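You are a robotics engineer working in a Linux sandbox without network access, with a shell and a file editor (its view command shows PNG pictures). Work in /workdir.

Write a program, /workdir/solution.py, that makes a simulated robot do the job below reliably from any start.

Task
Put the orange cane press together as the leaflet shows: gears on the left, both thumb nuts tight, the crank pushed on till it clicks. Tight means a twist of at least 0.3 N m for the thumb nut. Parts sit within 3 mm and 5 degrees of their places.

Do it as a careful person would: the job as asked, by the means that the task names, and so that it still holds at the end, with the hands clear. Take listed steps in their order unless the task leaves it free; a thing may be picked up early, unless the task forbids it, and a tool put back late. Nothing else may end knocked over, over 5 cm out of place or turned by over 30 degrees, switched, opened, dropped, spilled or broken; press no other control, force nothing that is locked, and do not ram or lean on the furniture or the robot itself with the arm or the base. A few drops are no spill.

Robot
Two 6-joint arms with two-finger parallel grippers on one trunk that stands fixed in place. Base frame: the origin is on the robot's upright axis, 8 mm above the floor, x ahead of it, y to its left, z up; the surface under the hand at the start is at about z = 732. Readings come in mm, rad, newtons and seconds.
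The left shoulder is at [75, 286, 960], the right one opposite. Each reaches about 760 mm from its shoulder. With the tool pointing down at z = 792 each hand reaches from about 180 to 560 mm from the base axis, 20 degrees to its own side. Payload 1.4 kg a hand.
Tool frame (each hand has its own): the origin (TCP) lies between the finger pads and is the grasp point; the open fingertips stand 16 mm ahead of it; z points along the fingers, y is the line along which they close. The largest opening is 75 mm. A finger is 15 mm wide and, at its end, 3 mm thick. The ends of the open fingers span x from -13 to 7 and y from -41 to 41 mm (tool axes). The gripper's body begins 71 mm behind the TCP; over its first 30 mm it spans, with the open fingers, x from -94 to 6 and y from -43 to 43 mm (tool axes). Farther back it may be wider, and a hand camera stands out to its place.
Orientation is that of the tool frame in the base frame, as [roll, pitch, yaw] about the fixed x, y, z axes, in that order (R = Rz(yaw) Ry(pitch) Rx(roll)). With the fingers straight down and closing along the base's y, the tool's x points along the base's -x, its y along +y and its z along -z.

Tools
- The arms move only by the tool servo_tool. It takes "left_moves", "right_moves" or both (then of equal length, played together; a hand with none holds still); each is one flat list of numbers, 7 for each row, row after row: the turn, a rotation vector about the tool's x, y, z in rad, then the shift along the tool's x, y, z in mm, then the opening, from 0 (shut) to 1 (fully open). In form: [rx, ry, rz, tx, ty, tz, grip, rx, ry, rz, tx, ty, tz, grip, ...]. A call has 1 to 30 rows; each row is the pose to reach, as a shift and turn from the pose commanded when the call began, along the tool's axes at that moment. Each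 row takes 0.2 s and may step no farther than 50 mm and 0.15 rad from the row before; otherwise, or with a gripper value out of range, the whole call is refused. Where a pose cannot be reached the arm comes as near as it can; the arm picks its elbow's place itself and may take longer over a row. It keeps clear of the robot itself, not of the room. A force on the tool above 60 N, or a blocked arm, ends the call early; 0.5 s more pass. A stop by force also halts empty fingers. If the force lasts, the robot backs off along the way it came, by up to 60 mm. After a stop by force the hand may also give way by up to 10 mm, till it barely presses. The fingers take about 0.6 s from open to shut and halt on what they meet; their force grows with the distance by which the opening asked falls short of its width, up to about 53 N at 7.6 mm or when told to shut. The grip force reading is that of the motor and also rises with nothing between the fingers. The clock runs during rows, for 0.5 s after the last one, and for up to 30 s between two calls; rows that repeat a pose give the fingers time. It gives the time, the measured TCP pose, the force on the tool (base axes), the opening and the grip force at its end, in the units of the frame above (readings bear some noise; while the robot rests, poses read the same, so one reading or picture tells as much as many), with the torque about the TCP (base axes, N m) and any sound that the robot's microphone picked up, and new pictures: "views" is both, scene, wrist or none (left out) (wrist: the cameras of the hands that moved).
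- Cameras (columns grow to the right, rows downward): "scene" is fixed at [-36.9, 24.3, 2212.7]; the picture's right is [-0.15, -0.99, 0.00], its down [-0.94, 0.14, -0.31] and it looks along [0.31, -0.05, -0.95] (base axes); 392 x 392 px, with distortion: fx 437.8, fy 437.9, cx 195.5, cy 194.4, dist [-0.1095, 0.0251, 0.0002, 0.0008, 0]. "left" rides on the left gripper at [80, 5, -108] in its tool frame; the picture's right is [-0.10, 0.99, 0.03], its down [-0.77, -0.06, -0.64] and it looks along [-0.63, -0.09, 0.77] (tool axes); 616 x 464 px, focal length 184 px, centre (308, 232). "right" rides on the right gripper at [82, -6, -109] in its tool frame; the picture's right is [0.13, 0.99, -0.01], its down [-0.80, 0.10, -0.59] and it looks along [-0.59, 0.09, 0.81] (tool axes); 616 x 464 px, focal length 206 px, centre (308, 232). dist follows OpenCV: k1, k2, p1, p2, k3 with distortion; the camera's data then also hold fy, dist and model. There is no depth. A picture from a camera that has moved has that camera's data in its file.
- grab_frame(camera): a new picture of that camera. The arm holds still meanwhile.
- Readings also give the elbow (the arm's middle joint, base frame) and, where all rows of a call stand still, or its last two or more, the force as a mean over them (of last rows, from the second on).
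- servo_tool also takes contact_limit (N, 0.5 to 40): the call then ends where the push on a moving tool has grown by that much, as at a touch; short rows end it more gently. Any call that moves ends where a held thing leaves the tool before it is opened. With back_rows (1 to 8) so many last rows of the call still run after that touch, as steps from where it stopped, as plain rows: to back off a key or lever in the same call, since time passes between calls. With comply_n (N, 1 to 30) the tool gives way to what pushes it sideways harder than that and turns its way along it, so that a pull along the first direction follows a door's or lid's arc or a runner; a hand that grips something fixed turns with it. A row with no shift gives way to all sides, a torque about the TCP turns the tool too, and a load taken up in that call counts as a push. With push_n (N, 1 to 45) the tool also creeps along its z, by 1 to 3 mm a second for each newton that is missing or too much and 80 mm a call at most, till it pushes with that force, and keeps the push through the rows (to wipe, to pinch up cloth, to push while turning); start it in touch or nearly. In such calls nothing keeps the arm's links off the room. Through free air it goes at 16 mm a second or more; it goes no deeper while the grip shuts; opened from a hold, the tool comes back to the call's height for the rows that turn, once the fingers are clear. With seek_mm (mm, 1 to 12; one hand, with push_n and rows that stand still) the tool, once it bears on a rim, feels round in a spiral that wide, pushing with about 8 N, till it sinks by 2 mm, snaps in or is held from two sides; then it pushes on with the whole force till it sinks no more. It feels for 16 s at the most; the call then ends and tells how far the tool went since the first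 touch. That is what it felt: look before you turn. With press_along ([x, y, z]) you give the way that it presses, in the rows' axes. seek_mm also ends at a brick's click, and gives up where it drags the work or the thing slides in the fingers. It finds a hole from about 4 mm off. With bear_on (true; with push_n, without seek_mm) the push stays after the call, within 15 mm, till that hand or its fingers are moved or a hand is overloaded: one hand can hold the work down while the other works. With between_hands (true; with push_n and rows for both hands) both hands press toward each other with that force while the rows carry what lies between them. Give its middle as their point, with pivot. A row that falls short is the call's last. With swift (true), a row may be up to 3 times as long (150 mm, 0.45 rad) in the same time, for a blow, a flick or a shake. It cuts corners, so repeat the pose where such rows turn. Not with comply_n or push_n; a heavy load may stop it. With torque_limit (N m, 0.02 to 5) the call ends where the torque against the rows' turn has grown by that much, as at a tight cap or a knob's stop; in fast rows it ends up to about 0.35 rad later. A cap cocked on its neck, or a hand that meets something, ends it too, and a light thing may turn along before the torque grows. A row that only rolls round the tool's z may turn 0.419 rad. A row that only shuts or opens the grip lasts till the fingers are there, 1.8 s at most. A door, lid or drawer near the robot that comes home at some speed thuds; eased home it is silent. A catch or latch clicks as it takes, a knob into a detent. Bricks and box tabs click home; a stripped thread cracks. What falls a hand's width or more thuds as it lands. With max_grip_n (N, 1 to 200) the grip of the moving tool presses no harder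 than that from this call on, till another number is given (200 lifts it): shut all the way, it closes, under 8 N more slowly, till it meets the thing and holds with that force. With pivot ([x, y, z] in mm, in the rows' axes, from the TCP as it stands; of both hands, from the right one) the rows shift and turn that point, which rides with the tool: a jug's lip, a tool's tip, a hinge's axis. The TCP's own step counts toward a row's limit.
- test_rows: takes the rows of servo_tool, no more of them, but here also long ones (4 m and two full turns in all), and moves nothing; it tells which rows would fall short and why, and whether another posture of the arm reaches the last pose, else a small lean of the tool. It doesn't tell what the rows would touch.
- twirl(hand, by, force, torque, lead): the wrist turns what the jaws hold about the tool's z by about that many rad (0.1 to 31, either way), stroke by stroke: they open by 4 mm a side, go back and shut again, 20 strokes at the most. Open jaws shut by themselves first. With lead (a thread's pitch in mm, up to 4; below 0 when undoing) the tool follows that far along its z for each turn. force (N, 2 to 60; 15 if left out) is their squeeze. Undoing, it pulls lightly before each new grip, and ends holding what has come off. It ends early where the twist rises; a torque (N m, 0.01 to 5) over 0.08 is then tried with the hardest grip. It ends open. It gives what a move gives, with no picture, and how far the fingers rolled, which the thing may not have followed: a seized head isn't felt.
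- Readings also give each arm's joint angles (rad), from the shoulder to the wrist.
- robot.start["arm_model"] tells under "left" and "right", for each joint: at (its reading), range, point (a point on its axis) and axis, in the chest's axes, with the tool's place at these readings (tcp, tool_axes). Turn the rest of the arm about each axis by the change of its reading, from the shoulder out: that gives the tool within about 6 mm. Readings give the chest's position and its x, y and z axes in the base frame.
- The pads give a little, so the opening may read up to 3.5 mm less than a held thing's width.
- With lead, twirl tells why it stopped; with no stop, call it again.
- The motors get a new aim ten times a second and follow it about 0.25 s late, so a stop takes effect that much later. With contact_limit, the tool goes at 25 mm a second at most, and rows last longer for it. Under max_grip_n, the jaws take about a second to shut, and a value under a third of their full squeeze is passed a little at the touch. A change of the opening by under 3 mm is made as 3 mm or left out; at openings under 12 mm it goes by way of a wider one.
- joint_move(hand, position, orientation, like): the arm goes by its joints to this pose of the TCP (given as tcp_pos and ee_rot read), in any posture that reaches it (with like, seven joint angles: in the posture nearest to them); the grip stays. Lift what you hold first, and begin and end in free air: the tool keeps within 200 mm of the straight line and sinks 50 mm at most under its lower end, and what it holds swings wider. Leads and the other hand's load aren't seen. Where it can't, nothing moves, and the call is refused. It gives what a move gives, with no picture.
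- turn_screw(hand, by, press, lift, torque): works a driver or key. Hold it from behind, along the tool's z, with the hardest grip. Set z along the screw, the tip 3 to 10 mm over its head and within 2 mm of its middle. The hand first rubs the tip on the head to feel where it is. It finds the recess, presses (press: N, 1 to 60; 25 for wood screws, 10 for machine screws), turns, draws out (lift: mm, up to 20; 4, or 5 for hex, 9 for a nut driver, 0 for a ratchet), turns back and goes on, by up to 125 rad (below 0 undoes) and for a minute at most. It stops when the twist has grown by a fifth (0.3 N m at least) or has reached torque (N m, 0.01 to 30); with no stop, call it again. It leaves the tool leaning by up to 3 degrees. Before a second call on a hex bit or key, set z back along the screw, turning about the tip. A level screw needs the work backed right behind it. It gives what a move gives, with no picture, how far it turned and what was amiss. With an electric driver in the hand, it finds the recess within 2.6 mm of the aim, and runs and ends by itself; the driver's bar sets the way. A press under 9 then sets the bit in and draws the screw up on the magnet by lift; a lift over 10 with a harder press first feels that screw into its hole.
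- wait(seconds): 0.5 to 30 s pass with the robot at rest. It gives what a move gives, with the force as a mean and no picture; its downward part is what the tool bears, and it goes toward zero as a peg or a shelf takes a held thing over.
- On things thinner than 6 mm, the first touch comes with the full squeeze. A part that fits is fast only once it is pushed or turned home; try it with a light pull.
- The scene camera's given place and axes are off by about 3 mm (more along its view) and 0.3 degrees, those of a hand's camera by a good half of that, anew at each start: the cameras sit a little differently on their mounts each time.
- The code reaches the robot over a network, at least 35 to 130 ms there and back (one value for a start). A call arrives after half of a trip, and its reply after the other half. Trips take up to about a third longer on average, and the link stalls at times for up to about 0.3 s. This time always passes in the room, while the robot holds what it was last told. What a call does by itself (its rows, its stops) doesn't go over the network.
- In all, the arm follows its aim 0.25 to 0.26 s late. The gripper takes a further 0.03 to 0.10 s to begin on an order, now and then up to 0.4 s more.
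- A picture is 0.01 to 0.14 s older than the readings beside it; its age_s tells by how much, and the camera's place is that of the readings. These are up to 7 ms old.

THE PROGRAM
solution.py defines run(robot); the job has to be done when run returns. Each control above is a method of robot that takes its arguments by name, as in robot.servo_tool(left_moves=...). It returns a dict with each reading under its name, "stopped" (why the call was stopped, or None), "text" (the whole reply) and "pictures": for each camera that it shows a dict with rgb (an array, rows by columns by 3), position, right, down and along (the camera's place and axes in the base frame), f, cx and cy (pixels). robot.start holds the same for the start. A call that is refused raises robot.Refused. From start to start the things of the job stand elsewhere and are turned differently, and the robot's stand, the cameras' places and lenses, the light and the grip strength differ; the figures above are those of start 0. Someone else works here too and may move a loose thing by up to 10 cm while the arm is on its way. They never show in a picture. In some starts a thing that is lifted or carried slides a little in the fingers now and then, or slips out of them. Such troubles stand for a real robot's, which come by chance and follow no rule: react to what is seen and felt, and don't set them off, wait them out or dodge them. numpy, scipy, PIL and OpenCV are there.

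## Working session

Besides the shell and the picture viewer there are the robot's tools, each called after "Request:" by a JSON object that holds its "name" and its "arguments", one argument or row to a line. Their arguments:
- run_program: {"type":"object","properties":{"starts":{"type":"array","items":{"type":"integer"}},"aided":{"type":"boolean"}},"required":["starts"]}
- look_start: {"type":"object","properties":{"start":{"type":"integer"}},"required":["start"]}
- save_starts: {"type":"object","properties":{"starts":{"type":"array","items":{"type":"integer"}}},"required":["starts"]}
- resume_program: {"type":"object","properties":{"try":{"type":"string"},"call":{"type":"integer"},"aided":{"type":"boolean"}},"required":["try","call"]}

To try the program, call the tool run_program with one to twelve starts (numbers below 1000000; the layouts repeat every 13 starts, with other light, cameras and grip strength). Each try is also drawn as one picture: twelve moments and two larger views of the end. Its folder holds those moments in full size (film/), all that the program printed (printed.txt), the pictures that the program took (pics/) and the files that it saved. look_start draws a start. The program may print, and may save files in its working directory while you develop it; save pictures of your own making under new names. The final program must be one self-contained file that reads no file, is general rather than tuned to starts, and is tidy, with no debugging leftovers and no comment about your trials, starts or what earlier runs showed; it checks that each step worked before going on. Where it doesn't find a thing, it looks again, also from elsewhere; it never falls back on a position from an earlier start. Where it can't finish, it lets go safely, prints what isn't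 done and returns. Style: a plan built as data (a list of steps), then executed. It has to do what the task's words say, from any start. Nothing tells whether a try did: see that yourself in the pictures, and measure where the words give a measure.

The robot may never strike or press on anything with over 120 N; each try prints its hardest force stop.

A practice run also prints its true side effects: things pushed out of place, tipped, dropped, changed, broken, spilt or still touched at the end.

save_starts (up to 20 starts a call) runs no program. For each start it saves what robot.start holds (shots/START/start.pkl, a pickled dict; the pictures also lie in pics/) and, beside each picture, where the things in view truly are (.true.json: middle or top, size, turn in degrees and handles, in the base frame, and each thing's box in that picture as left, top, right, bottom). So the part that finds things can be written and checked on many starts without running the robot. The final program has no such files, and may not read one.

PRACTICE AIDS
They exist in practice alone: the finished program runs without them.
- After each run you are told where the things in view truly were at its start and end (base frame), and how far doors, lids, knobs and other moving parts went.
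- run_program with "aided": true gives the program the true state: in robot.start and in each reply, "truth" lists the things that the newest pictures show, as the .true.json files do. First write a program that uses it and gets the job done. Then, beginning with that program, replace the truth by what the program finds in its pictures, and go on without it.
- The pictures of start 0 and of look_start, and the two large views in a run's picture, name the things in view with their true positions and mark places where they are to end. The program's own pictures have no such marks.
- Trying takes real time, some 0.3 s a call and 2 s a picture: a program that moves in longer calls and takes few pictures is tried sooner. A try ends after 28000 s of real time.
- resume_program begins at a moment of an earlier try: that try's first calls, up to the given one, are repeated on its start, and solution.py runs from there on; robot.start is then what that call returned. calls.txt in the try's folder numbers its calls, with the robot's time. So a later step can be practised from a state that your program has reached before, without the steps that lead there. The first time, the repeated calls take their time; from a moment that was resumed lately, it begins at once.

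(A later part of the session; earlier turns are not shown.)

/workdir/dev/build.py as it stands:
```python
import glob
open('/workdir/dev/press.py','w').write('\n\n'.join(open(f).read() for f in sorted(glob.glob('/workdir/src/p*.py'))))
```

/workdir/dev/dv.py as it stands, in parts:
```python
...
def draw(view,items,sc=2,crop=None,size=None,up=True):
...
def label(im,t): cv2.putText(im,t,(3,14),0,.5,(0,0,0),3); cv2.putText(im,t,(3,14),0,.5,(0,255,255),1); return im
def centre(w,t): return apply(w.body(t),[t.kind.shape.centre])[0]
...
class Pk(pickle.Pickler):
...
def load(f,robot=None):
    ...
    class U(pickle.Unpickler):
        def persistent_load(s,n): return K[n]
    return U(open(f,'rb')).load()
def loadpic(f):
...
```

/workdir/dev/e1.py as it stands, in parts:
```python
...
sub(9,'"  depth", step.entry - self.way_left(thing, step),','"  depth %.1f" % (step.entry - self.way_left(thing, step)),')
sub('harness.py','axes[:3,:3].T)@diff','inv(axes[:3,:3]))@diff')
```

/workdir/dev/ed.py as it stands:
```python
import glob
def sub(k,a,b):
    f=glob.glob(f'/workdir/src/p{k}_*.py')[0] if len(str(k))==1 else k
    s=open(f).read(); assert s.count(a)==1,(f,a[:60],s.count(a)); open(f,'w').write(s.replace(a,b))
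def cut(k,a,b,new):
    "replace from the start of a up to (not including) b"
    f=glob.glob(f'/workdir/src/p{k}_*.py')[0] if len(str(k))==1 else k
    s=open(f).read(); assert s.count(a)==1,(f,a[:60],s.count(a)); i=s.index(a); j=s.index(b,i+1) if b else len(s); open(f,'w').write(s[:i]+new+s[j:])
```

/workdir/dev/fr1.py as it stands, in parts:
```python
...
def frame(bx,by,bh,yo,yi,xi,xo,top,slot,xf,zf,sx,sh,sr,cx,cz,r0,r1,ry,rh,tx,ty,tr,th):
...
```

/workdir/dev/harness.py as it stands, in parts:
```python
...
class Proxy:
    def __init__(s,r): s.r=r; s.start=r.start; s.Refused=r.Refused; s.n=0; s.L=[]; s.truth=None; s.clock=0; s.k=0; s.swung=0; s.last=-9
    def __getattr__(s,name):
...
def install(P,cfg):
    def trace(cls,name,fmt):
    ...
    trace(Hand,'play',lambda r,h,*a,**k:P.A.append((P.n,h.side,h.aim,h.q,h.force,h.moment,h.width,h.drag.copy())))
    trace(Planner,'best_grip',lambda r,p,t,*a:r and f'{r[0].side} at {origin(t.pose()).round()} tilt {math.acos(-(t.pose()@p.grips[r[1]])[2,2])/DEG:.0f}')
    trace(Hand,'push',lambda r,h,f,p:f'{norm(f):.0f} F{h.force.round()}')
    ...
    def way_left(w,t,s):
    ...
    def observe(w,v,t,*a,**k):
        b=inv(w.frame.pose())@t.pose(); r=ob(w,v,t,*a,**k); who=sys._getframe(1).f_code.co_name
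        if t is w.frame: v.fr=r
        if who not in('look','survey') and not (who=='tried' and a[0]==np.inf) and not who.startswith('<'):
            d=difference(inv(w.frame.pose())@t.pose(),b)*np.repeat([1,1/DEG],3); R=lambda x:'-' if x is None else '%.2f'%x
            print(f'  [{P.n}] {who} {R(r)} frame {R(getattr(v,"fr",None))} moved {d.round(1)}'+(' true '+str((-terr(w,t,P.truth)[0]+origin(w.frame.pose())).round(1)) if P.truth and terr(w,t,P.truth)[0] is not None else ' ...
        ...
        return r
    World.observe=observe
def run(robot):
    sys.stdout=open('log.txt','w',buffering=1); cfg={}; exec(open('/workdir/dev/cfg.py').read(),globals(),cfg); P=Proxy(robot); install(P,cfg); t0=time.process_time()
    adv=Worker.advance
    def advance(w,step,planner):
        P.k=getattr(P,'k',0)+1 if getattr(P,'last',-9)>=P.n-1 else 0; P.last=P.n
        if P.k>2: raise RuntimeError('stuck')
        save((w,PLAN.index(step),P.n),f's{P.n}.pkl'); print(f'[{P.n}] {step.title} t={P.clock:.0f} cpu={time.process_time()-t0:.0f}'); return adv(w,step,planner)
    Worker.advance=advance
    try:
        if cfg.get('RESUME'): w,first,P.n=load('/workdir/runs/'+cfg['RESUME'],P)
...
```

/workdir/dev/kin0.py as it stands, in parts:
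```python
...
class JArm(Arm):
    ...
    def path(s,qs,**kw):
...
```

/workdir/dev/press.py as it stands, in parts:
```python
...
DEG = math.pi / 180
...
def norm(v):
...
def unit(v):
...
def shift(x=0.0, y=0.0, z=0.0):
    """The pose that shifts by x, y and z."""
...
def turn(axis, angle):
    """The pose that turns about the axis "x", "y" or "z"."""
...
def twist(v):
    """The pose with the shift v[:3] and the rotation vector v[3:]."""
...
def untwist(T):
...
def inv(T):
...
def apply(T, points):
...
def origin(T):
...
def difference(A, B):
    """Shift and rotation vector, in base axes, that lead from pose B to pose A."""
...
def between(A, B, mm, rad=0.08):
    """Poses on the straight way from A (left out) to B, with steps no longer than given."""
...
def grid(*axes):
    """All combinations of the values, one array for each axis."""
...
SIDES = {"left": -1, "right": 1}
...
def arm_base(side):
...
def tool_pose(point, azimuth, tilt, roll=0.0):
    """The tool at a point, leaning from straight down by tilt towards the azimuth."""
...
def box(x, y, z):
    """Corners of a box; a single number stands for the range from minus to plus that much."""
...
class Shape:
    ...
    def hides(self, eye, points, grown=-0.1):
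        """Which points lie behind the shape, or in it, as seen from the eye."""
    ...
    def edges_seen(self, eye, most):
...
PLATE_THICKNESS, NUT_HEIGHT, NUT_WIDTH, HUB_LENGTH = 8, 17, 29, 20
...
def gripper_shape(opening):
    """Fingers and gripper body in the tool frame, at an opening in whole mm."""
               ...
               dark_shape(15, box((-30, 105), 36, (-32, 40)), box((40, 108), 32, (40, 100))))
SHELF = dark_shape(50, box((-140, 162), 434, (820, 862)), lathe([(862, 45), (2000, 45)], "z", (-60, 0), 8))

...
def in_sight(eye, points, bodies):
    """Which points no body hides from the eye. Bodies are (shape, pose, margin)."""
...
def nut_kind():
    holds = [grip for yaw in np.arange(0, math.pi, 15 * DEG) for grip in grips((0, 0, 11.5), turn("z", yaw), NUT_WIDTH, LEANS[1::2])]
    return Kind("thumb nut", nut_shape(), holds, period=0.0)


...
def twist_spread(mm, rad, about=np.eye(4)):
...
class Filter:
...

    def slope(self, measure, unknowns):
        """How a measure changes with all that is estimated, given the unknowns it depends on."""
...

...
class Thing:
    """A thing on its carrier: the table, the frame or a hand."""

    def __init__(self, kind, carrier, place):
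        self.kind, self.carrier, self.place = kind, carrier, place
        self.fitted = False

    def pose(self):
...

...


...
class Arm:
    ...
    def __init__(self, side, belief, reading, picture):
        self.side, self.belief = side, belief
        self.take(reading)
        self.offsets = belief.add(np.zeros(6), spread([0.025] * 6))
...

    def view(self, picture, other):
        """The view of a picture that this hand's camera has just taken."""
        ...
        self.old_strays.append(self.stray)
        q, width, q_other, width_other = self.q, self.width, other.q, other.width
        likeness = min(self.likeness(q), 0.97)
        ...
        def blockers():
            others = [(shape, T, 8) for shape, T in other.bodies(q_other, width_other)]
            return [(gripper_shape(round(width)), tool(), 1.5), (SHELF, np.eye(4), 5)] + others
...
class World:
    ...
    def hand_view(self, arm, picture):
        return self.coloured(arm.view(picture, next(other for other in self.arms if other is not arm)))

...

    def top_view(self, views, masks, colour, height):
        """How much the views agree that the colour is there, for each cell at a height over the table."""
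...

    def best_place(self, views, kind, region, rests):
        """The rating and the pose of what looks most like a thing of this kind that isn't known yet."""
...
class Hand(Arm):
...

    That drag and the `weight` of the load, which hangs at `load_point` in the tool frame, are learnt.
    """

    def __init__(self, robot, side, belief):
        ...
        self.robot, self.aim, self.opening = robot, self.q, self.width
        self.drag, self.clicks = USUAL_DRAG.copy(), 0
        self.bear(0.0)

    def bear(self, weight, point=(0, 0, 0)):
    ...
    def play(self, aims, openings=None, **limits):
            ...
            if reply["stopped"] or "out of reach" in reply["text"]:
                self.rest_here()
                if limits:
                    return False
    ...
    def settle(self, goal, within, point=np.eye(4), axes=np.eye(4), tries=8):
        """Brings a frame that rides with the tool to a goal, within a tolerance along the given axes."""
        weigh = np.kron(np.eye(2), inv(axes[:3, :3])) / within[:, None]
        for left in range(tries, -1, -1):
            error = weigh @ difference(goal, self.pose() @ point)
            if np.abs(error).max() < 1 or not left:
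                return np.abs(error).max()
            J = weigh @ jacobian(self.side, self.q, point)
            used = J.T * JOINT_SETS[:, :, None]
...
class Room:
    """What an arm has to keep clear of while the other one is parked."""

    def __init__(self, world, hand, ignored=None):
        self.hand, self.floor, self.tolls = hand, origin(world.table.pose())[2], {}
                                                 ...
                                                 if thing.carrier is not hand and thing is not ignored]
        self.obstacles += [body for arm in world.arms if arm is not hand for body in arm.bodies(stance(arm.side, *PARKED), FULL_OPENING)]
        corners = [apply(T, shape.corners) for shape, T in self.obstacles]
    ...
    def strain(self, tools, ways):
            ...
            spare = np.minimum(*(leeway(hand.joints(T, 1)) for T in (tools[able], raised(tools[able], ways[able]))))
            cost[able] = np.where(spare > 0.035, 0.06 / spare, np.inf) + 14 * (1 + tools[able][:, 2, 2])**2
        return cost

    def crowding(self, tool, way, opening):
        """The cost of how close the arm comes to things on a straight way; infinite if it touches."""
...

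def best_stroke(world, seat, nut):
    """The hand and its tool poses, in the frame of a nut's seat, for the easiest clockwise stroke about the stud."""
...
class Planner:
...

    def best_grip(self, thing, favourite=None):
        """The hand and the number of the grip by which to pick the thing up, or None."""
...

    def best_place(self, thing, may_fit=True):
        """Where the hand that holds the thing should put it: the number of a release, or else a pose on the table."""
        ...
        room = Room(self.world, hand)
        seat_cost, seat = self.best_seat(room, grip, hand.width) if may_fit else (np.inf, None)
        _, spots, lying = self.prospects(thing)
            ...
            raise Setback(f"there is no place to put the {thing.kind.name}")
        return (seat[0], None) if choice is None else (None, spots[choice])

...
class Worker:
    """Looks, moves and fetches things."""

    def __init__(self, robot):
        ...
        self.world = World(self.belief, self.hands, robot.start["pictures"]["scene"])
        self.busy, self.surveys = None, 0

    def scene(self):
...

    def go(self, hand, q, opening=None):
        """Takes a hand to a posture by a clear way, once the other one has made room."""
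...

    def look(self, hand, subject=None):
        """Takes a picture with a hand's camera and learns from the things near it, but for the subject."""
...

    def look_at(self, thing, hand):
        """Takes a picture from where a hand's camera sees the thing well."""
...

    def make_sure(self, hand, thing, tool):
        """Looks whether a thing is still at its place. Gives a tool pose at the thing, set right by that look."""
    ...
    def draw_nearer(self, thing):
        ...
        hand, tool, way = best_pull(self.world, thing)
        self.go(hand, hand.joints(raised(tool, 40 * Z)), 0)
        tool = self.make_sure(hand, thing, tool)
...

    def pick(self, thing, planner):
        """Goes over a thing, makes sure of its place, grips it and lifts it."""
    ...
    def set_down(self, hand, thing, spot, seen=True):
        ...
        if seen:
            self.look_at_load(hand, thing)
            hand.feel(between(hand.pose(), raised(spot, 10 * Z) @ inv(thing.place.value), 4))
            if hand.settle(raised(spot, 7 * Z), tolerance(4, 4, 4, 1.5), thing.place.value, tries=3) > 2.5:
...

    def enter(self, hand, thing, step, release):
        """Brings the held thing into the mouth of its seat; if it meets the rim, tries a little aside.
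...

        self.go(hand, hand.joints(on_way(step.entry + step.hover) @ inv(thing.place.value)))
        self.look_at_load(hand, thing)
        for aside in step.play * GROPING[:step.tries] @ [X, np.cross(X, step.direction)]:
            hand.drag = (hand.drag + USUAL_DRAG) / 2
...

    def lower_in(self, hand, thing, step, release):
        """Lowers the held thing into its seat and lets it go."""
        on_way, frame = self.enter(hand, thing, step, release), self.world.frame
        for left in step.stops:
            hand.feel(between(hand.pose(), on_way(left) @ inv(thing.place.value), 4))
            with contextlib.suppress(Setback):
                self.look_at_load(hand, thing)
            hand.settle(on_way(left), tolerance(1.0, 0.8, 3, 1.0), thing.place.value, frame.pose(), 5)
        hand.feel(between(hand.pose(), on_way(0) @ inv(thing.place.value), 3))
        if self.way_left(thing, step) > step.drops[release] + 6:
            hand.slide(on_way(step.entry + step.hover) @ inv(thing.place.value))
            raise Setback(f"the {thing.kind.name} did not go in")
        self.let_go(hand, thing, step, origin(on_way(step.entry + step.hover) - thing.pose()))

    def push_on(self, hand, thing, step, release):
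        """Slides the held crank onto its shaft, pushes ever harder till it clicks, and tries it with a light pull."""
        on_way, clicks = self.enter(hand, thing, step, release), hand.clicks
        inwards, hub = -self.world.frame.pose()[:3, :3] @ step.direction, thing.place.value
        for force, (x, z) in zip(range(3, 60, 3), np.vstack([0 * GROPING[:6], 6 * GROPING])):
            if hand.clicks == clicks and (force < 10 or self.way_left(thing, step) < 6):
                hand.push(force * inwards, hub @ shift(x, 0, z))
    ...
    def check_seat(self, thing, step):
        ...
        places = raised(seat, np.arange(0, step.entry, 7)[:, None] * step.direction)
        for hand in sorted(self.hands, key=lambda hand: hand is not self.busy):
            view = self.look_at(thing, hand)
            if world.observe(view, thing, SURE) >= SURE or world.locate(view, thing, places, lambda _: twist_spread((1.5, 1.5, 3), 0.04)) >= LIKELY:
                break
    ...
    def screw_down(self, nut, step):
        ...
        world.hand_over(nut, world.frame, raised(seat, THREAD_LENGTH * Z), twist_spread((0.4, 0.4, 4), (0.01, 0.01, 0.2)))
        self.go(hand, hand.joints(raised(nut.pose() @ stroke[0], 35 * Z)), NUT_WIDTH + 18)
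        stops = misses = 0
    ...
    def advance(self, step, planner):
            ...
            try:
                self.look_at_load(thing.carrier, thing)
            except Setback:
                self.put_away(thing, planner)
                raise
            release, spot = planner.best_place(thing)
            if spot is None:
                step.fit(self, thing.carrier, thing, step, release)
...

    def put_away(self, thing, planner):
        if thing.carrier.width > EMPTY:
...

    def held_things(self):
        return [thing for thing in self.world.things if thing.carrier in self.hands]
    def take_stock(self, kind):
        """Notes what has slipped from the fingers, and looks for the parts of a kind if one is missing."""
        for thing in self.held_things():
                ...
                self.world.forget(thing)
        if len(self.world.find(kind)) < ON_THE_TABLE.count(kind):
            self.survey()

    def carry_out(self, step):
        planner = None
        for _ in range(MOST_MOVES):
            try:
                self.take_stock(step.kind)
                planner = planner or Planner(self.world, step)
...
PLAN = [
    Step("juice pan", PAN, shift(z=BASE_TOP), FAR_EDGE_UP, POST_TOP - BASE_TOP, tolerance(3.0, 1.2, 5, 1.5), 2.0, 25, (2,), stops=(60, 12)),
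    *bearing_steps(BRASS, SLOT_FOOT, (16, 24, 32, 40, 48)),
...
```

```bash
cd /workdir/dev; cp -r ../src /workdir/dev/src_032; python3 - <<'E'
from ed import *
# hand: both aims after a stop; drag is only kept from a settle that got there
sub(7,'''        self.drag, self.clicks = USUAL_DRAG.copy(), 0
''','''        self.drag, self.clicks = USUAL_DRAG.copy(), 0
        self.tried = []
''')
sub(7,'''                self.rest_here()
                if limits:''','''                self.partner.take(reply)
                self.partner.rest_here()
                self.rest_here()
                if limits:''')
sub(7,'''        weigh = np.kron(np.eye(2), inv(axes[:3, :3])) / within[:, None]
''','''        weigh, drag = np.kron(np.eye(2), inv(axes[:3, :3])) / within[:, None], self.drag.copy()
''')
sub(7,'''            if np.abs(error).max() < 1 or not left:
                return np.abs(error).max()
''','''            miss = np.abs(error).max()
            if miss < 1 or not left:
                self.drag = self.drag if miss < 2 else (self.drag + 2 * drag) / 3
                return miss
''')
sub(7,'''    That drag and the `weight` of the load, which hangs at `load_point` in the tool frame, are learnt.
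''','''    That drag and the `weight` of the load, which hangs at `load_point` in the tool frame, are learnt.
    Tool poses that were `tried` in a step are shunned for the rest of it.
''')
# filter
sub(5,'''    def slope(self, measure, unknowns):''','''    def state(self):
        return self.covariance.copy(), {unknown: unknown.value for unknown in self.owners}

    def restore(self, state):
        self.covariance = state[0].copy()
        for unknown, value in state[1].items():
            unknown.value = value

    def slope(self, measure, unknowns):''')
sub(5,'''        self.side, self.belief = side, belief
''','''        self.side, self.belief, self.partner = side, belief, None
''')
sub(5,'def view(self, picture, other):','def view(self, picture):')
sub(5,'self.q, self.width, other.q, other.width','self.q, self.width, self.partner.q, self.partner.width')
sub(5,'''[(shape, T, 8) for shape, T in other.bodies(q_other, width_other)]''','''[(*body, margin) for body, margin in zip(self.partner.bodies(q_other, width_other), (2, 8, 8, 8, 8))]''')
sub(5,'''    """A thing on its carrier: the table, the frame or a hand."""
''','''    """A thing on its carrier: the table, the frame or a hand. It was last taken from `home` by `grip`."""
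''')
sub(5,'''        self.fitted = False
''','''        self.fitted, self.home, self.grip = False, None, None
''')
sub(6,'arm.view(picture, next(other for other in self.arms if other is not arm))','arm.view(picture)')
sub(6,'''    def top_view(self''','''    def track(self, views, thing, slack):
        """Fits a thing that may have slid by some multiple of the slack; a larger one has to pay by a better rating."""
        start, best, found = self.belief.state(), UNSEEN, None
        for multiple, price in ((1, 0.0), (6, 0.035), (18, 0.07)):
            if multiple < 10 or best < SURE:
                self.belief.restore(start)
                self.belief.loosen(thing.place, multiple**2 * slack)
                ratings = [self.observe(view, thing, 0.4) for view in views]
                rating = np.mean([rating for rating in ratings if rating > UNSEEN] or UNSEEN) - price
                if rating > best:
                    best, found = rating, self.belief.state() if max(ratings) >= 0.4 else None
        self.belief.restore(found or start)
        return found is not None

    def top_view(self''')
sub(2,'box((-140, 162), 434, (820, 862))','box((-140, 178), 450, (804, 878))')
sub(4,'grips((0, 0, 11.5), turn','grips((0, 0, 12.5), turn')
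# planner
sub(8,'''    """What an arm has to keep clear of while the other one is parked."""

    def __init__(self, world, hand, ignored=None):''','''    """What an arm has to keep clear of while the other one is parked, or at the postures `beside` it."""

    def __init__(self, world, hand, ignored=None, beside=None):''')
sub(8,'''[body for arm in world.arms if arm is not hand for body in arm.bodies(stance(arm.side, *PARKED), FULL_OPENING)]''',
 '''[body for q in beside or [stance(hand.partner.side, *PARKED)] for body in hand.partner.bodies(q, FULL_OPENING)]''')
sub(8,'''14 * (1 + tools[able][:, 2, 2])**2
''','''14 * (1 + tools[able][:, 2, 2])**2
            for T in hand.tried:
                cost[able] += 3 * np.exp(-np.square((tools[able] - T) / (0.6, 0.6, 0.6, 50)).sum((1, 2)))
''')
sub(8,'''def best_stroke(''','''def insight(shape, eye, bodies):
    """How sharply the edges seen from an eye fix the pose of a shape. Eye and bodies are given in its frame."""
    edges = shape.edges_seen(eye, 100)
    edges = edges[in_sight(eye, edges[:, 0], bodies)]
    rays = edges[:, 0] - eye
    across = np.cross(rays, edges[:, 1])
    slope = np.c_[unit(across), np.cross(edges[:, 0] - shape.centre, unit(across)) / shape.radius]
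    return slope.T * (5e6 * edges[:, 4, 2] * norm(across) / norm(rays)**4) @ slope


def best_view(world, hand, thing, beside=None):
    """The tool pose from which a hand's camera adds most to what the other hand's camera sees of a thing."""
    room, shape, body = Room(world, hand, beside=beside), thing.kind.shape, world.body(thing)
    middle = apply(body, [shape.centre])[0]
    bearing = math.atan2(*(middle - arm_base(hand.side))[1::-1])
    aside, above, far = grid(np.arange(-100, 101, 20) * DEG, np.array([8, 25, 45, 65]) * DEG, (130, 170, 220, 290, 380))
    eyes = middle + origin(turn("z", bearing + aside) @ turn("y", above) @ shift(-far))
    aside, tilt, roll = grid((-0.5, 0, 0.5), (0.1, 0.45, 0.8), np.arange(-1.5, 1.6, 0.5))
    attitudes = tool_pose((0, 0, 0), bearing + aside, tilt, roll)
    tools = raised(attitudes, eyes[:, None] - origin(attitudes @ hand.lens))
    middles = apply(inv(tools), [middle]).reshape(-1, 3)
    framed = (unit(apply(inv(hand.lens), middles))[:, 2] > 0.8) & ~gripper_shape(FULL_OPENING).hides(origin(hand.lens), middles, 15)
    costs = np.where(framed.reshape(len(eyes), -1), room.strain(tools, 0 * Z) / 3, np.inf)
    others = [(other.kind.shape, world.body(other)) for other in world.things if other is not thing]
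    others = [(other, inv(body) @ T, 0.5) for other, T in others + hand.partner.bodies(hand.partner.q, hand.partner.width) * bool(beside)]
    known = np.eye(6) / 25 + 0.2 * bool(beside) * insight(shape, origin(inv(body) @ hand.partner.pose() @ hand.partner.lens), ())
    for i in np.flatnonzero(np.isfinite(costs.min(1))):
        costs[i] += 3 * math.log(np.trace(inv(known + insight(shape, apply(inv(body), eyes[i:i + 1])[0], others))))
    _, choice = cheapest(costs, lambda *i: np.inf if room.freedom(hand.joints(tools[i]), FULL_OPENING) < FAR - 1 else 0, 2000)
    if choice is None:
        raise Setback(f"the {thing.kind.name} cannot be looked at")
    return tools[choice]


def best_stroke(''')
sub(8,'def best_place(self, thing, may_fit=True):','def best_place(self, thing):')
sub(8,' if may_fit else (np.inf, None)','')
sub(8,'''        return (seat[0], None) if choice is None else (None, spots[choice])''','''        if choice is not None:
            return None, spots[choice]
        self.seat_costs = None
        return seat[0], None''')
# worker
sub(9,'''        self.busy, self.surveys = None, 0
''','''        self.hands[0].partner, self.hands[1].partner = self.hands[::-1]
        self.out, self.surveys = [], 0
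''')
sub(9,'''    """Looks, moves and fetches things."""''','''    """Looks, moves and fetches things. `out` lists the hands that are not parked, in the order in which they came."""''')
cut(9,'    def go(self, hand, q','    def look(self','''    def travel(self, hand, q, opening=None):
        route = [hand.q, *Room(self.world, hand, beside=[hand.partner.q]).route(q, max(hand.width, opening or 0))]
        hand.drag = (hand.drag + USUAL_DRAG) / 2
        hand.glide(route[1:], opening=opening)
        hand.weigh(route[-2])

    def go(self, hand, tool, opening=None, alone=True):
        """Takes a hand to a pose by a clear way; if it is to be alone, the other one makes room first."""
        if alone:
            self.park(but=hand)
        self.out += [hand] * (hand not in self.out)
        self.travel(hand, hand.joints(tool), opening)

    def park(self, but=None):
        while self.out not in ([], [but]):
            self.travel(self.out[-1], stance(self.out[-1].side, *PARKED))
            self.out.pop()

''')
cut(9,'    def look_at(self','    def make_sure','''    def watch(self, hand, thing, beside=None):
        """Takes a hand to where its camera sees a thing well, alone or beside the other one at these postures."""
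        hand.tried.append(best_view(self.world, hand, thing, beside))
        self.go(hand, hand.tried[-1], FULL_OPENING, not beside)

    def look_at_load(self, thing):
        """Sees how a thing sits in the fingers, as it may have slid."""
        views = [self.look(hand, thing) for hand in self.out[::-1]]
        if not self.world.track(views, thing, twist_spread((0.4, 0.1, 0.4), (0.004, 0.012, 0.004), inv(thing.place.value))):
            raise Setback(f"the {thing.kind.name} is not seen in the fingers")

''')
sub(9,'self.go(hand, hand.joints(raised(tool, 40 * Z)), 0)','hand.tried.append(tool)\n        self.go(hand, raised(tool, 40 * Z), 0)')
cut(9,'    def pick(self','    def enter(','''    def take(self, hand, thing, tool, grip, width):
        """Goes over a thing, makes sure of its place and shuts the fingers on it."""
        opening = min(width + 18, FULL_OPENING)
        self.go(hand, raised(tool, way_out(tool)), FULL_OPENING)
        tool = self.make_sure(hand, thing, tool)
        hand.glide(hand.line(hand.pose(), raised(tool, way_out(tool, 40)), raised(tool, 5 * Z)), 12, opening)
        hand.settle(raised(tool, 4 * Z), tolerance(1.5, 1.5, 4, 2), tries=4)
        hand.settle(tool, tolerance(2, 2, 1.3, 2.5), tries=4)
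        arrived = np.abs(difference(hand.pose(), tool) / tolerance(6, 6, 7, 7)).max() < 1
        if arrived:
            hand.grip(0)
        if hand.width <= EMPTY or abs(hand.width - width) > 3.5:
            hand.grip(opening)
            hand.slide(raised(tool, way_out(tool)))
            raise Setback(f"the fingers {'missed' if arrived else 'did not get to'} the {thing.kind.name}")
        place = twist(untwist(inv(hand.pose()) @ tool) * (1, 0, 1, 0, 1, 0)) @ inv(grip)
        self.world.hand_over(thing, hand, place, twist_spread((2.5, 0.7, 2.5), (0.015, 0.02, 0.015), inv(place)))
        hand.bear(thing.kind.weight, apply(place, [thing.kind.balance])[0])

    def pick(self, thing, planner):
        """Takes a thing from the table."""
        choice = planner.best_grip(thing, self.out[:1])
        if choice is None:
            return self.draw_nearer(thing)
        hand, grip, width = choice
        hand.tried.append(thing.pose() @ grip)
        self.take(hand, thing, hand.tried[-1], grip, width)
        thing.home, thing.grip = thing.pose(), inv(thing.place.value)
        hand.slide(raised(hand.pose(), way_out(hand.pose())))

    def lay(self, hand, thing, spot):
        """Lowers the held thing onto the spot below it, by touch, and lets it go."""
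        world = self.world
        hand.feel(between(hand.pose(), spot @ inv(thing.place.value), 2))
        place = shift(*(origin(thing.pose()) - origin(spot))[:2]) @ inv(world.table.pose()) @ spot
        hand.release(20)
        world.hand_over(thing, world.table, place, world.lying(place, 3, 0.08))
        hand.slide(raised(hand.pose(), way_out(hand.pose())))

    def set_down(self, hand, thing, spot):
        self.go(hand, raised(spot, 45 * Z) @ inv(thing.place.value))
        self.look_at_load(thing)
        hand.feel(between(hand.pose(), raised(spot, 10 * Z) @ inv(thing.place.value), 4))
        if hand.settle(raised(spot, 7 * Z), tolerance(4, 4, 4, 1.5), thing.place.value, tries=3) > 2.5:
            self.world.trust[around(spot, 30)] *= 0.9
            hand.slide(raised(hand.pose(), 30 * Z))
            raise Setback("something lies in the way")
        self.lay(hand, thing, spot)

    def put_back(self, thing):
        """Lays the held thing where it was taken from."""
        thing.place.value = inv(thing.grip)
        self.go(thing.carrier, raised(thing.home, way_out(thing.home @ thing.grip)) @ thing.grip)
        self.lay(thing.carrier, thing, thing.home)

''')
sub(9,'''        self.go(hand, hand.joints(on_way(step.entry + step.hover) @ inv(thing.place.value)))
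        self.look_at_load(hand, thing)
''','''        tools = np.array([on_way(left) for left in (0, step.entry, step.entry + step.hover)]) @ inv(thing.place.value)
        hand.tried.append(tools[0])
        self.go(hand, tools[-1])
        with contextlib.suppress(Setback):
            margins = np.array([15 * Z, 20 * SIDES[hand.side] * Y, -50 * tools[0, :3, 2]])
            self.watch(hand.partner, thing, list(hand.joints(raised(tools[:, None], margins).reshape(-1, 4, 4))))
        self.look_at_load(thing)
''')
sub(9,'''                self.look_at_load(hand, thing)
                before''','''                self.look_at_load(thing)
                before''')
cut(9,'    def lower_in(','    def push_on(','''    def lower_in(self, hand, thing, step, release):
        """Lowers the held thing into its seat and lets it go. It is lined up anew at each stop and where it snags."""
        on_way, drop = self.enter(hand, thing, step, release), step.drops[release]
        stops, snags = [*step.stops, drop], 0
        while snags < 3:
            hand.feel(between(hand.pose(), on_way(stops[0]) @ inv(thing.place.value), 3))
            left = self.way_left(thing, step) + 2
            if left > stops[0] + 8:
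                snags += 1
            else:
                left = stops.pop(0)
                if not stops:
                    return self.let_go(hand, thing, step, origin(on_way(step.entry + step.hover) - thing.pose()))
            with contextlib.suppress(Setback):
                self.look_at_load(thing)
            hand.settle(on_way(left), tolerance(0.8, 0.7, 2.5, 1.0), thing.place.value, self.world.frame.pose(), 5)
        hand.slide(on_way(step.entry + step.hover) @ inv(thing.place.value))
        raise Setback(f"the {thing.kind.name} did not go in")

''')
sub(9,'''        for hand in sorted(self.hands, key=lambda hand: hand is not self.busy):
            view = self.look_at(thing, hand)
''','''        for hand in sorted(self.hands, key=lambda hand: hand not in self.out[:1]):
            self.watch(hand, thing)
            view = self.look(hand, thing)
''')
sub(9,'self.go(hand, hand.joints(raised(nut.pose() @ stroke[0], 35 * Z)), NUT_WIDTH + 18)','hand.tried.append(nut.pose() @ stroke[0])\n        self.go(hand, raised(hand.tried[-1], 35 * Z), NUT_WIDTH + 18)')
sub(9,'''                self.look_at_load(thing.carrier, thing)
            except Setback:
                self.put_away(thing, planner)
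                raise
            release, spot = planner.best_place(thing)
''','''                self.look_at_load(thing)
                release, spot = planner.best_place(thing)
            except Setback:
                self.put_back(thing)
                raise
''')
cut(9,'    def put_away(','    def held_things','')
sub(9,'self.put_away(thing, planner)\n        return False','self.put_back(thing)\n        return False')
sub(9,'''        planner = None
        for _''','''        planner = None
        for hand in self.hands:
            hand.tried.clear()
        for _''')
cut(8,'    def best_grip(','    def best_place(','''    def best_grip(self, thing, favourites=()):
        """The hand, the grip and its width by which to pick the thing up, or None."""
        rooms = [Room(self.world, hand) for hand in self.world.arms]
        tools = thing.pose() @ self.grips
        strains = [room.strain(tools, way_out(tools)) + (room.hand not in favourites) / 2 for room in rooms]
        _, choice = self.cheapest_pick(self.prospects(thing)[0] + self.grip_costs + strains, thing.pose(), rooms, 300)
        return choice and (self.world.arms[choice[0]], self.grips[choice[1]], self.widths[choice[1]])

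''')
sub('harness.py','(t.pose()@p.grips[r[1]])','(t.pose()@r[1])')
sub('harness.py','''        if who not in('look','survey') and not (who=='tried' and a[0]==np.inf) and not who.startswith('<'):''','''        if who not in('look','survey','track') and not (who=='tried' and a[0]==np.inf) and not who.startswith('<'):''')
sub('harness.py','''    World.observe=observe
''','''    World.observe=observe
    tr=World.track
    def track(w,views,t,*a):
        b=inv(w.frame.pose())@t.pose(); P.rs=[]; r=tr(w,views,t,*a); d=difference(inv(w.frame.pose())@t.pose(),b)*np.repeat([1,1/DEG],3)
        m=[x for x in P.truth or () if t.kind.name in x['name']]; x=m and min(m,key=lambda x:norm(centre(w,t)-x['centre']))
        print(f'  [{P.n}] track',*(round(100*x) for x in P.rs),'fr',*(round(100*getattr(v,'fr',0)) for v in views),f'moved {d.round(1)}'+(f" true {(x['centre']-centre(w,t)+origin(w.frame.pose())).round(1)} tilt {math.acos(min(1,t.pose()[2,2]))/DEG:.1f}/{x['tilt']}" if x else ''))
        for k,v in enumerate(views): cv2.imwrite(f'ov/{P.n+1-len(views)+k}.jpg',label(draw(v,[(x.kind.shape,w.body(x),w.blockers(v,x)) for x in [t]+[x for x in w.things if x is w.frame or x.carrier is w.frame and x is not t]],3,crop=45,size=(520,520)),f'{P.n+1-len(views)+k}'))
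        return r
    World.track=track
''')
sub('harness.py',"        if t is w.frame: v.fr=r\n","        if t is w.frame: v.fr=r\n        P.rs.append(r)\n")
sub('harness.py',"s.last=-9","s.last=-9; s.rs=[]")
sub('dv.py','''    return U(open(f,'rb')).load()''','''    o=U(open(f,'rb')).load(); w=o[0] if isinstance(o,tuple) else o; W=getattr(w,'world',w)
    if not hasattr(W.arms[0],'partner'):
        W.arms[0].partner,W.arms[1].partner=W.arms[::-1]
        for a in W.arms: a.tried=[]
        for t in W.things: t.home=t.grip=None
        if W is not w: w.out=[w.busy] if w.busy else []
    return o''')
E
python3 build.py; cat > tv.py <<'E'
from dv import *
for r,s in (('032_start132',105),('032_start142',166),('032_start142',625),('032_start131',350)):
    fs=sorted(int(os.path.basename(f)[1:-4]) for f in glob.glob(f'../runs/{r}/s*.pkl')); s=min(fs,key=lambda x:abs(x-s))
    w,i,n=load(f'../runs/{r}/s{s}.pkl'); W=w.world; t=w.held_things()[0]; h=t.carrier; st=PLAN[i]
    k,_=Planner(W,st).best_place(t)
    on=lambda left:W.frame.pose() @ W.sized(raised(st.releases[k], max(left-st.drops[k],0)*st.direction))
    tools=np.array([on(l) for l in (0,st.entry,st.entry+st.hover)])@inv(t.place.value); h.q=h.joints(tools[-1])
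    margins = np.array([15 * Z, 20 * SIDES[h.side] * Y, -50 * tools[0, :3, 2]]); t0=time.time()
    T=best_view(W,h.partner,t,list(h.joints(raised(tools[:, None], margins).reshape(-1, 4, 4)))); t1=time.time()
    print(r,s,st.title,h.side,'eye',origin(inv(t.pose())@T@h.partner.lens).round(),'own',origin(inv(t.pose())@h.pose()@h.lens).round(),'q',(h.partner.joints(T)/DEG).round(),round(t1-t0,1))
    print(len(Room(W,h.partner,beside=[h.q]).route(h.partner.joints(T),75)),round(time.time()-t1,1))
E
python3 tv.py
```

```text
032_start132 105 right brass bearing right eye [ 189. -183.  134.] own [141.   6.  37.] q [38. 36. 59. 58. 84. 46.] 0.3
1 0.0
032_start142 166 right white bearing right eye [-177.  194.  146.] own [-122.   -2.  111.] q [35. 20. 81. 54. 84. 42.] 0.5
1 0.0
032_start142 625 right black bearing left eye [ 114. -170.  222.] own [-160.   -1.   35.] q [  6.  21.  63.  56.  60. -91.] 1.1
1 0.0
032_start131 349 left thumb nut left eye [  27. -261.  131.] own [-116.   43.   72.] q [ 15. -18. 120.  57.  72. -96.] 1.1
1 0.0
```

```bash
cd /workdir/dev; python3 - <<'E'
from ed import *
sub(9,'''and looks for the parts of a kind if one is missing."""''','''and looks for parts if none of this kind is left to fit."""''')
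sub(9,'''        if len(self.world.find(kind)) < ON_THE_TABLE.count(kind):
            self.survey()''','''        if all(thing.fitted for thing in self.world.find(kind)):
            self.survey()''')
sub(9,'stops=(60, 12)','stops=(60, 14, 4)')
E
python3 build.py; cat cfg.py
```

```text
(no output)
```

Request:
{"name": "run_program", "arguments": {
  "starts": [131,132,136,142],
  "aided": true
}}

```text
start 131: the program ran to its end; ended at 615 s after 273 calls; force stops 0; side effects: cp rest on the floor; picture: runs/033_start131/film.png
truly, at the start (base frame, mm): juice pan middle [687.0, -39.0, 761.0], turned 59.0 degrees; brass bearing middle [438.0, -263.0, 760.0], turned 131.0 degrees; brass bearing middle [354.0, -107.0, 760.0], turned 117.0 degrees; white bearing middle [315.0, -192.0, 772.0], turned -103.0 degrees; white bearing middle [444.0, 3.0, 772.0], turned 156.0 degrees; black bearing middle [418.0, 110.0, 766.0], turned 58.0 degrees; black bearing middle [520.0, 134.0, 766.0], turned 23.0 degrees; green gear roller middle [510.0, -335.0, 783.0], turned -98.0 degrees; blue gear roller middle [585.0, -341.0, 783.0], turned -116.0 degrees; top plate middle [377.0, -363.0, 764.0], turned -143.0 degrees; thumb nut middle [426.0, 183.0, 758.0], turned 3.0 degrees; thumb nut middle [585.0, 121.0, 758.0], turned 59.0 degrees; press crank middle [326.0, 65.0, 761.0], turned 160.0 degrees; roller rest middle [547.0, -338.0, 759.0], turned -84.0 degrees; press leaflet middle [838.0, -381.0, 882.0], turned -70.0 degrees
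truly, at the end (base frame, mm): juice pan middle [487.0, -135.0, 776.0], turned 92.0 degrees; brass bearing middle [478.0, -192.0, 804.0], turned 94.0 degrees; brass bearing middle [471.0, -80.0, 804.0], turned 93.0 degrees; white bearing middle [479.0, -192.0, 837.0], turned -86.0 degrees; white bearing middle [471.0, -81.0, 837.0], turned 94.0 degrees; black bearing middle [363.0, 159.0, 766.0], turned 57.0 degrees; black bearing middle [259.0, -102.0, 766.0], turned 23.0 degrees; green gear roller middle [473.0, -131.0, 814.0], turned 4.0 degrees; blue gear roller middle [476.0, -142.0, 859.0], turned -176.0 degrees; top plate middle [377.0, -363.0, 764.0], turned -143.0 degrees; thumb nut middle [426.0, 183.0, 758.0], turned 3.0 degrees; thumb nut middle [585.0, 121.0, 758.0], turned 59.0 degrees; press crank middle [326.0, 65.0, 761.0], turned 160.0 degrees

start 132: the program ran to its end; ended at 422 s after 196 calls; force stops 0; side effects: cp middle on the floor; picture: runs/033_start132/film.png
truly, at the start (base frame, mm): juice pan middle [382.0, -407.0, 744.0], turned -108.0 degrees; brass bearing middle [415.0, -296.0, 743.0], turned 163.0 degrees; brass bearing middle [495.0, 137.0, 743.0], turned 4.0 degrees; white bearing middle [374.0, 272.0, 756.0], turned -101.0 degrees; white bearing middle [528.0, 73.0, 756.0], turned -174.0 degrees; black bearing middle [348.0, -71.0, 749.0], turned -141.0 degrees; black bearing middle [564.0, 244.0, 749.0], turned 117.0 degrees; green gear roller middle [534.0, -355.0, 765.0], turned -161.0 degrees; blue gear roller middle [605.0, -374.0, 765.0], turned -160.0 degrees; top plate middle [672.0, -69.0, 747.0], turned 17.0 degrees; thumb nut middle [403.0, -140.0, 741.0], turned 49.0 degrees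; thumb nut middle [392.0, 197.0, 741.0], turned -55.0 degrees; press crank middle [383.0, 66.0, 744.0], turned 33.0 degrees
truly, at the end (base frame, mm): juice pan middle [495.0, -150.0, 757.0], turned -96.0 degrees; white bearing middle [201.0, 296.0, 16.0], turned -82.0 degrees; white bearing middle [503.0, -91.0, 826.0], turned -96.0 degrees; black bearing middle [348.0, -71.0, 749.0], turned -141.0 degrees; black bearing middle [564.0, 244.0, 749.0], turned 117.0 degrees; green gear roller middle [498.0, -142.0, 802.0], turned 174.0 degrees; blue gear roller middle [605.0, -374.0, 765.0], turned -164.0 degrees; top plate middle [672.0, -69.0, 747.0], turned 17.0 degrees; thumb nut middle [403.0, -140.0, 741.0], turned 49.0 degrees; thumb nut middle [392.0, 197.0, 741.0], turned -55.0 degrees; press crank middle [383.0, 66.0, 744.0], turned 33.0 degrees

start 136: the program ran to its end; ended at 709 s after 377 calls; force stops 0; side effects: none; picture: runs/033_start136/film.png
truly, at the start (base frame, mm): juice pan middle [328.0, -7.0, 761.0], turned 1.0 degrees; brass bearing middle [438.0, -123.0, 760.0], turned 162.0 degrees; brass bearing middle [215.0, 49.0, 760.0], turned 63.0 degrees; white bearing middle [459.0, 190.0, 773.0], turned -150.0 degrees; white bearing middle [535.0, 99.0, 773.0], turned -27.0 degrees; black bearing middle [483.0, -219.0, 766.0], turned 139.0 degrees; black bearing middle [386.0, 227.0, 766.0], turned -26.0 degrees; green gear roller middle [672.0, -203.0, 784.0], turned -48.0 degrees; blue gear roller middle [733.0, -167.0, 784.0], turned -50.0 degrees; top plate middle [607.0, 241.0, 764.0], turned 101.0 degrees; thumb nut middle [237.0, 156.0, 758.0], turned -132.0 degrees; thumb nut middle [345.0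, 326.0, 758.0], turned 88.0 degrees; press crank middle [579.0, -331.0, 761.0], turned -119.0 degrees; roller rest middle [702.0, -185.0, 758.0], turned -49.0 degrees
truly, at the end (base frame, mm): juice pan middle [513.0, -34.0, 777.0], turned -46.0 degrees; brass bearing middle [472.0, 7.0, 807.0], turned 133.0 degrees; brass bearing middle [553.0, -81.0, 807.0], turned -47.0 degrees; white bearing middle [459.0, 190.0, 773.0], turned -150.0 degrees; white bearing middle [535.0, 99.0, 773.0], turned -27.0 degrees; black bearing middle [483.0, -219.0, 766.0], turned 139.0 degrees; black bearing middle [386.0, 227.0, 766.0], turned -26.0 degrees; green gear roller middle [668.0, -191.0, 784.0], turned -131.0 degrees; blue gear roller middle [730.0, -153.0, 784.0], turned 44.0 degrees; top plate middle [607.0, 241.0, 764.0], turned 101.0 degrees; thumb nut middle [237.0, 156.0, 758.0], turned -132.0 degrees; thumb nut middle [345.0, 326.0, 758.0], turned 88.0 degrees; press crank middle [579.0, -331.0, 761.0], turned -119.0 degrees

start 142: the program ran to its end; ended at 1486 s after 794 calls; force stops 0; side effects: none; picture: runs/033_start142/film.png
truly, at the start (base frame, mm): juice pan middle [290.0, -346.0, 743.0], turned 78.0 degrees; brass bearing middle [306.0, -183.0, 742.0], turned 15.0 degrees; brass bearing middle [491.0, 55.0, 742.0], turned 93.0 degrees; white bearing middle [314.0, 219.0, 754.0], turned -26.0 degrees; white bearing middle [540.0, -80.0, 754.0], turned 25.0 degrees; black bearing middle [448.0, 204.0, 748.0], turned 130.0 degrees; black bearing middle [393.0, 249.0, 748.0], turned 15.0 degrees; green gear roller middle [530.0, -293.0, 764.0], turned -93.0 degrees; blue gear roller middle [600.0, -310.0, 764.0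], turned -97.0 degrees; top plate middle [709.0, -6.0, 746.0], turned 166.0 degrees; thumb nut middle [320.0, -47.0, 739.0], turned -32.0 degrees; thumb nut middle [534.0, 302.0, 739.0], turned 135.0 degrees; press crank middle [351.0, 99.0, 743.0], turned -165.0 degrees
truly, at the end (base frame, mm): juice pan middle [437.0, -98.0, 755.0], turned -92.0 degrees; brass bearing middle [441.0, -40.0, 789.0], turned -93.0 degrees; brass bearing middle [435.0, -159.0, 789.0], turned 87.0 degrees; white bearing middle [434.0, -160.0, 824.0], turned -93.0 degrees; white bearing middle [441.0, -41.0, 824.0], turned 87.0 degrees; black bearing middle [441.0, -41.0, 865.0], turned 87.0 degrees; black bearing middle [434.0, -160.0, 865.0], turned 87.0 degrees; green gear roller middle [439.0, -92.0, 800.0], turned 177.0 degrees; blue gear roller middle [436.0, -109.0, 847.0], turned -3.0 degrees; top plate middle [437.0, -101.0, 899.0], turned 87.0 degrees; thumb nut middle [411.0, -39.0, 900.0], turned 34.0 degrees; thumb nut middle [464.0, -161.0, 900.0], turned -70.0 degrees; press crank middle [431.0, -231.0, 808.0], turned -3.0 degrees
```

```bash
cd /workdir; python3 dev/sm.py 033 | cut -c1-900
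```

```text
== 033_start131 L 1
 [6-27] survey scale 0.960 [475. -141. 743.] thu n=13
27 juice pan: R50 d5 r0.60 off [3. 1.3 3.2 -0.5 -1.7 -0.7] truth [480, -136, 775] 93 3
60 left brass bearing: R20 d7 r0.67 off [-0. 0.3 0.1 -0.2 -0.7 -0.7] truth [471, -80, 804] 93 0
86 right brass bearing: R35 d8 r0.62 off [0.2 0.1 -0.9 0.7 0.6 -0.2] truth [479, -191, 804] 94 0
113 green gear roller: R30 d4 r0.58 off [0. -2. -1. -0.1 -0.7 -0.] truth [474, -131, 814] 4 90
143 left white bearing: R20 d3 d6 r0.69 off [0.3 -0.5 1.2 0.5 -0.1 -0.2] truth [471, -81, 837] 94 0
176 right white bearing: R10 d8 r0.77 off [-0.4 -0.7 0.6 0.1 -0. 0.1] truth [478, -192, 837] -86 0
201 blue gear roller: R25 [213] heard: thud, thud d8 r0.56 off [0.3 -2.1 2.4 0.6 1.1 0.6] truth [476, -142, 859] -176 90
234 left black bearing: <the black bearing is out of reach> <the black bearing is out of reach> <the black bearing is out of reach> <Traceback (most recent call last):> <raise RuntimeError('stuck')> <stuck>
== 033_start132 L 2
 [8-29] survey scale 1.031 [493. -153. 727.] thu n=13
29 juice pan: R0 d6 r0.59 off [-1.5 1.9 -1.1 0. 0.7 0.8] truth [495, -150, 757] -96 0
73 left brass bearing: R15 d12 r0.58 off [0.2 -0.4 -0.1 -2.8 -0.9 0.5] truth [502, -91, 791] 84 0
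97 right brass bearing: R40 d7 r0.43 off [-1.9 -1.4 63.4 0.2 -3.2 2.8] truth [490, -211, 791] -97 0
119 green gear roller: R30 d12 r0.61 off [1.4 0.9 -1.4 -1.4 -0.7 0.1] truth [498, -142, 802] 174 90
154 left white bearing: L45 d4 d7 r0.68 off [0.7 0.5 0.4 0. -0.2 0.1] truth [503, -91, 826] -96 0
190 right white bearing: [194] heard: thud, thud <the white bearing is out of reach> <the white bearing is out of reach> <the white bearing is out of reach> <Traceback (most recent call last):> <raise RuntimeError('stuck')> <stuck>
== 033_start136 L 6
 [6-27] survey scale 1.025 [509. -34. 741.] thum n=13
27 juice pan: R0 [39] stopped in row 10 (right hand): the held thing left the tool; the <the right arm stopped short: stopped in row 10 (right hand): the held > SURVEY R20 d7 r0.51 off [2.2 1.7 2.4 0.6 -2. 1.5] truth [513, -34, 777] -46 3
110 left brass bearing: R20 d11 r0.56 off [-0.1 -0.8 -0.6 -1.4 0.5 0.4] truth [472, 7, 807] 133 0
139 right brass bearing: R50 d3 d2 d2 d3 d3 d3 d4 d2 <the brass bearing did not find its way in> d5 r0.58 off [-0.1 0.1 0. 1.1 0.6 0.5] truth [553, -81, 807] -47 0
239 green gear roller: R35 <the fingers missed the green gear roller> R24 <the green gear roller is not seen in the fingers> R35 <the green gear roller is not seen in the fingers> R33 <the green gear roller is not seen in the fingers> R17 <the green gear roller is not seen in the fingers> R35 <the fingers missed the green gear roller> R35 <the fingers missed the green gear roller> R35 <the fingers missed the green gear roller> R32 <the green gear roller is not seen in the fingers> R31 <the green gear roller is not seen in the fingers> <GAVE UP> <END 377 709.4 85.844824719>
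== 033_start142 L 12
 [8-29] survey scale 1.017 [432. -106. 735.] thu n=13
29 juice pan: R0 d7 r0.78 off [0.1 1.7 -0.3 0.6 -0.2 0.5] truth [437, -98, 755] -92 0
65 left brass bearing: R5 d8 r0.66 off [-0.4 -0.8 0.9 -1.2 0.2 -1.8] truth [441, -41, 789] -94 0
92 right brass bearing: R25 d8 r0.67 off [0.2 0.4 0.1 0.8 -0.3 0.6] truth [435, -159, 789] 88 0
116 green gear roller: R30 d7 r0.61 off [0.9 0. 2. -1.2 -0.8 -0.6] truth [439, -92, 800] -3 90
143 left white bearing: R15 d11 r0.70 off [-0.3 0.1 0.5 0.4 0.2 -0.6] truth [441, -40, 824] 86 0
177 right white bearing: R25 d9 r0.64 off [0. -1. 1.1 -0.1 0. 0.] truth [435, -160, 824] -93 0
200 blue gear roller: R25 d7 r0.60 off [-1.2 1.8 1.2 -0.9 1.5 -0.1] truth [436, -105, 847] 177 90
232 left black bearing: L25 d9 r0.51 off [-0.2 0.5 1.6 -1.3 0.5 0.4] truth [441, -40, 865] 87 0
267 right black bearing: R45 <the fingers did not get to the black bearing> L50 d4 r0.76 off [0.6 1.3 0.6 -0.5 0.3 0.2] truth [434, -159, 865] 87 0
308 top plate: L50 d6 r0.60 off [-1.1 -0.5 0.3 -0.2 -0.2 0.2] truth [437, -101, 899] 87 0
344 left thumb nut: L19 d-3 d-2 d-2 d-3 d-3 d7
514 right thumb nut: L50 d6
628 crank: R23 d3 d3 d3 d3 d3 d3 d3 d4 d4 d3 d4 d4 d5 d4 d4 d14 [783] heard: snap p10 <END 794 1485.6 127.135856284>
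```

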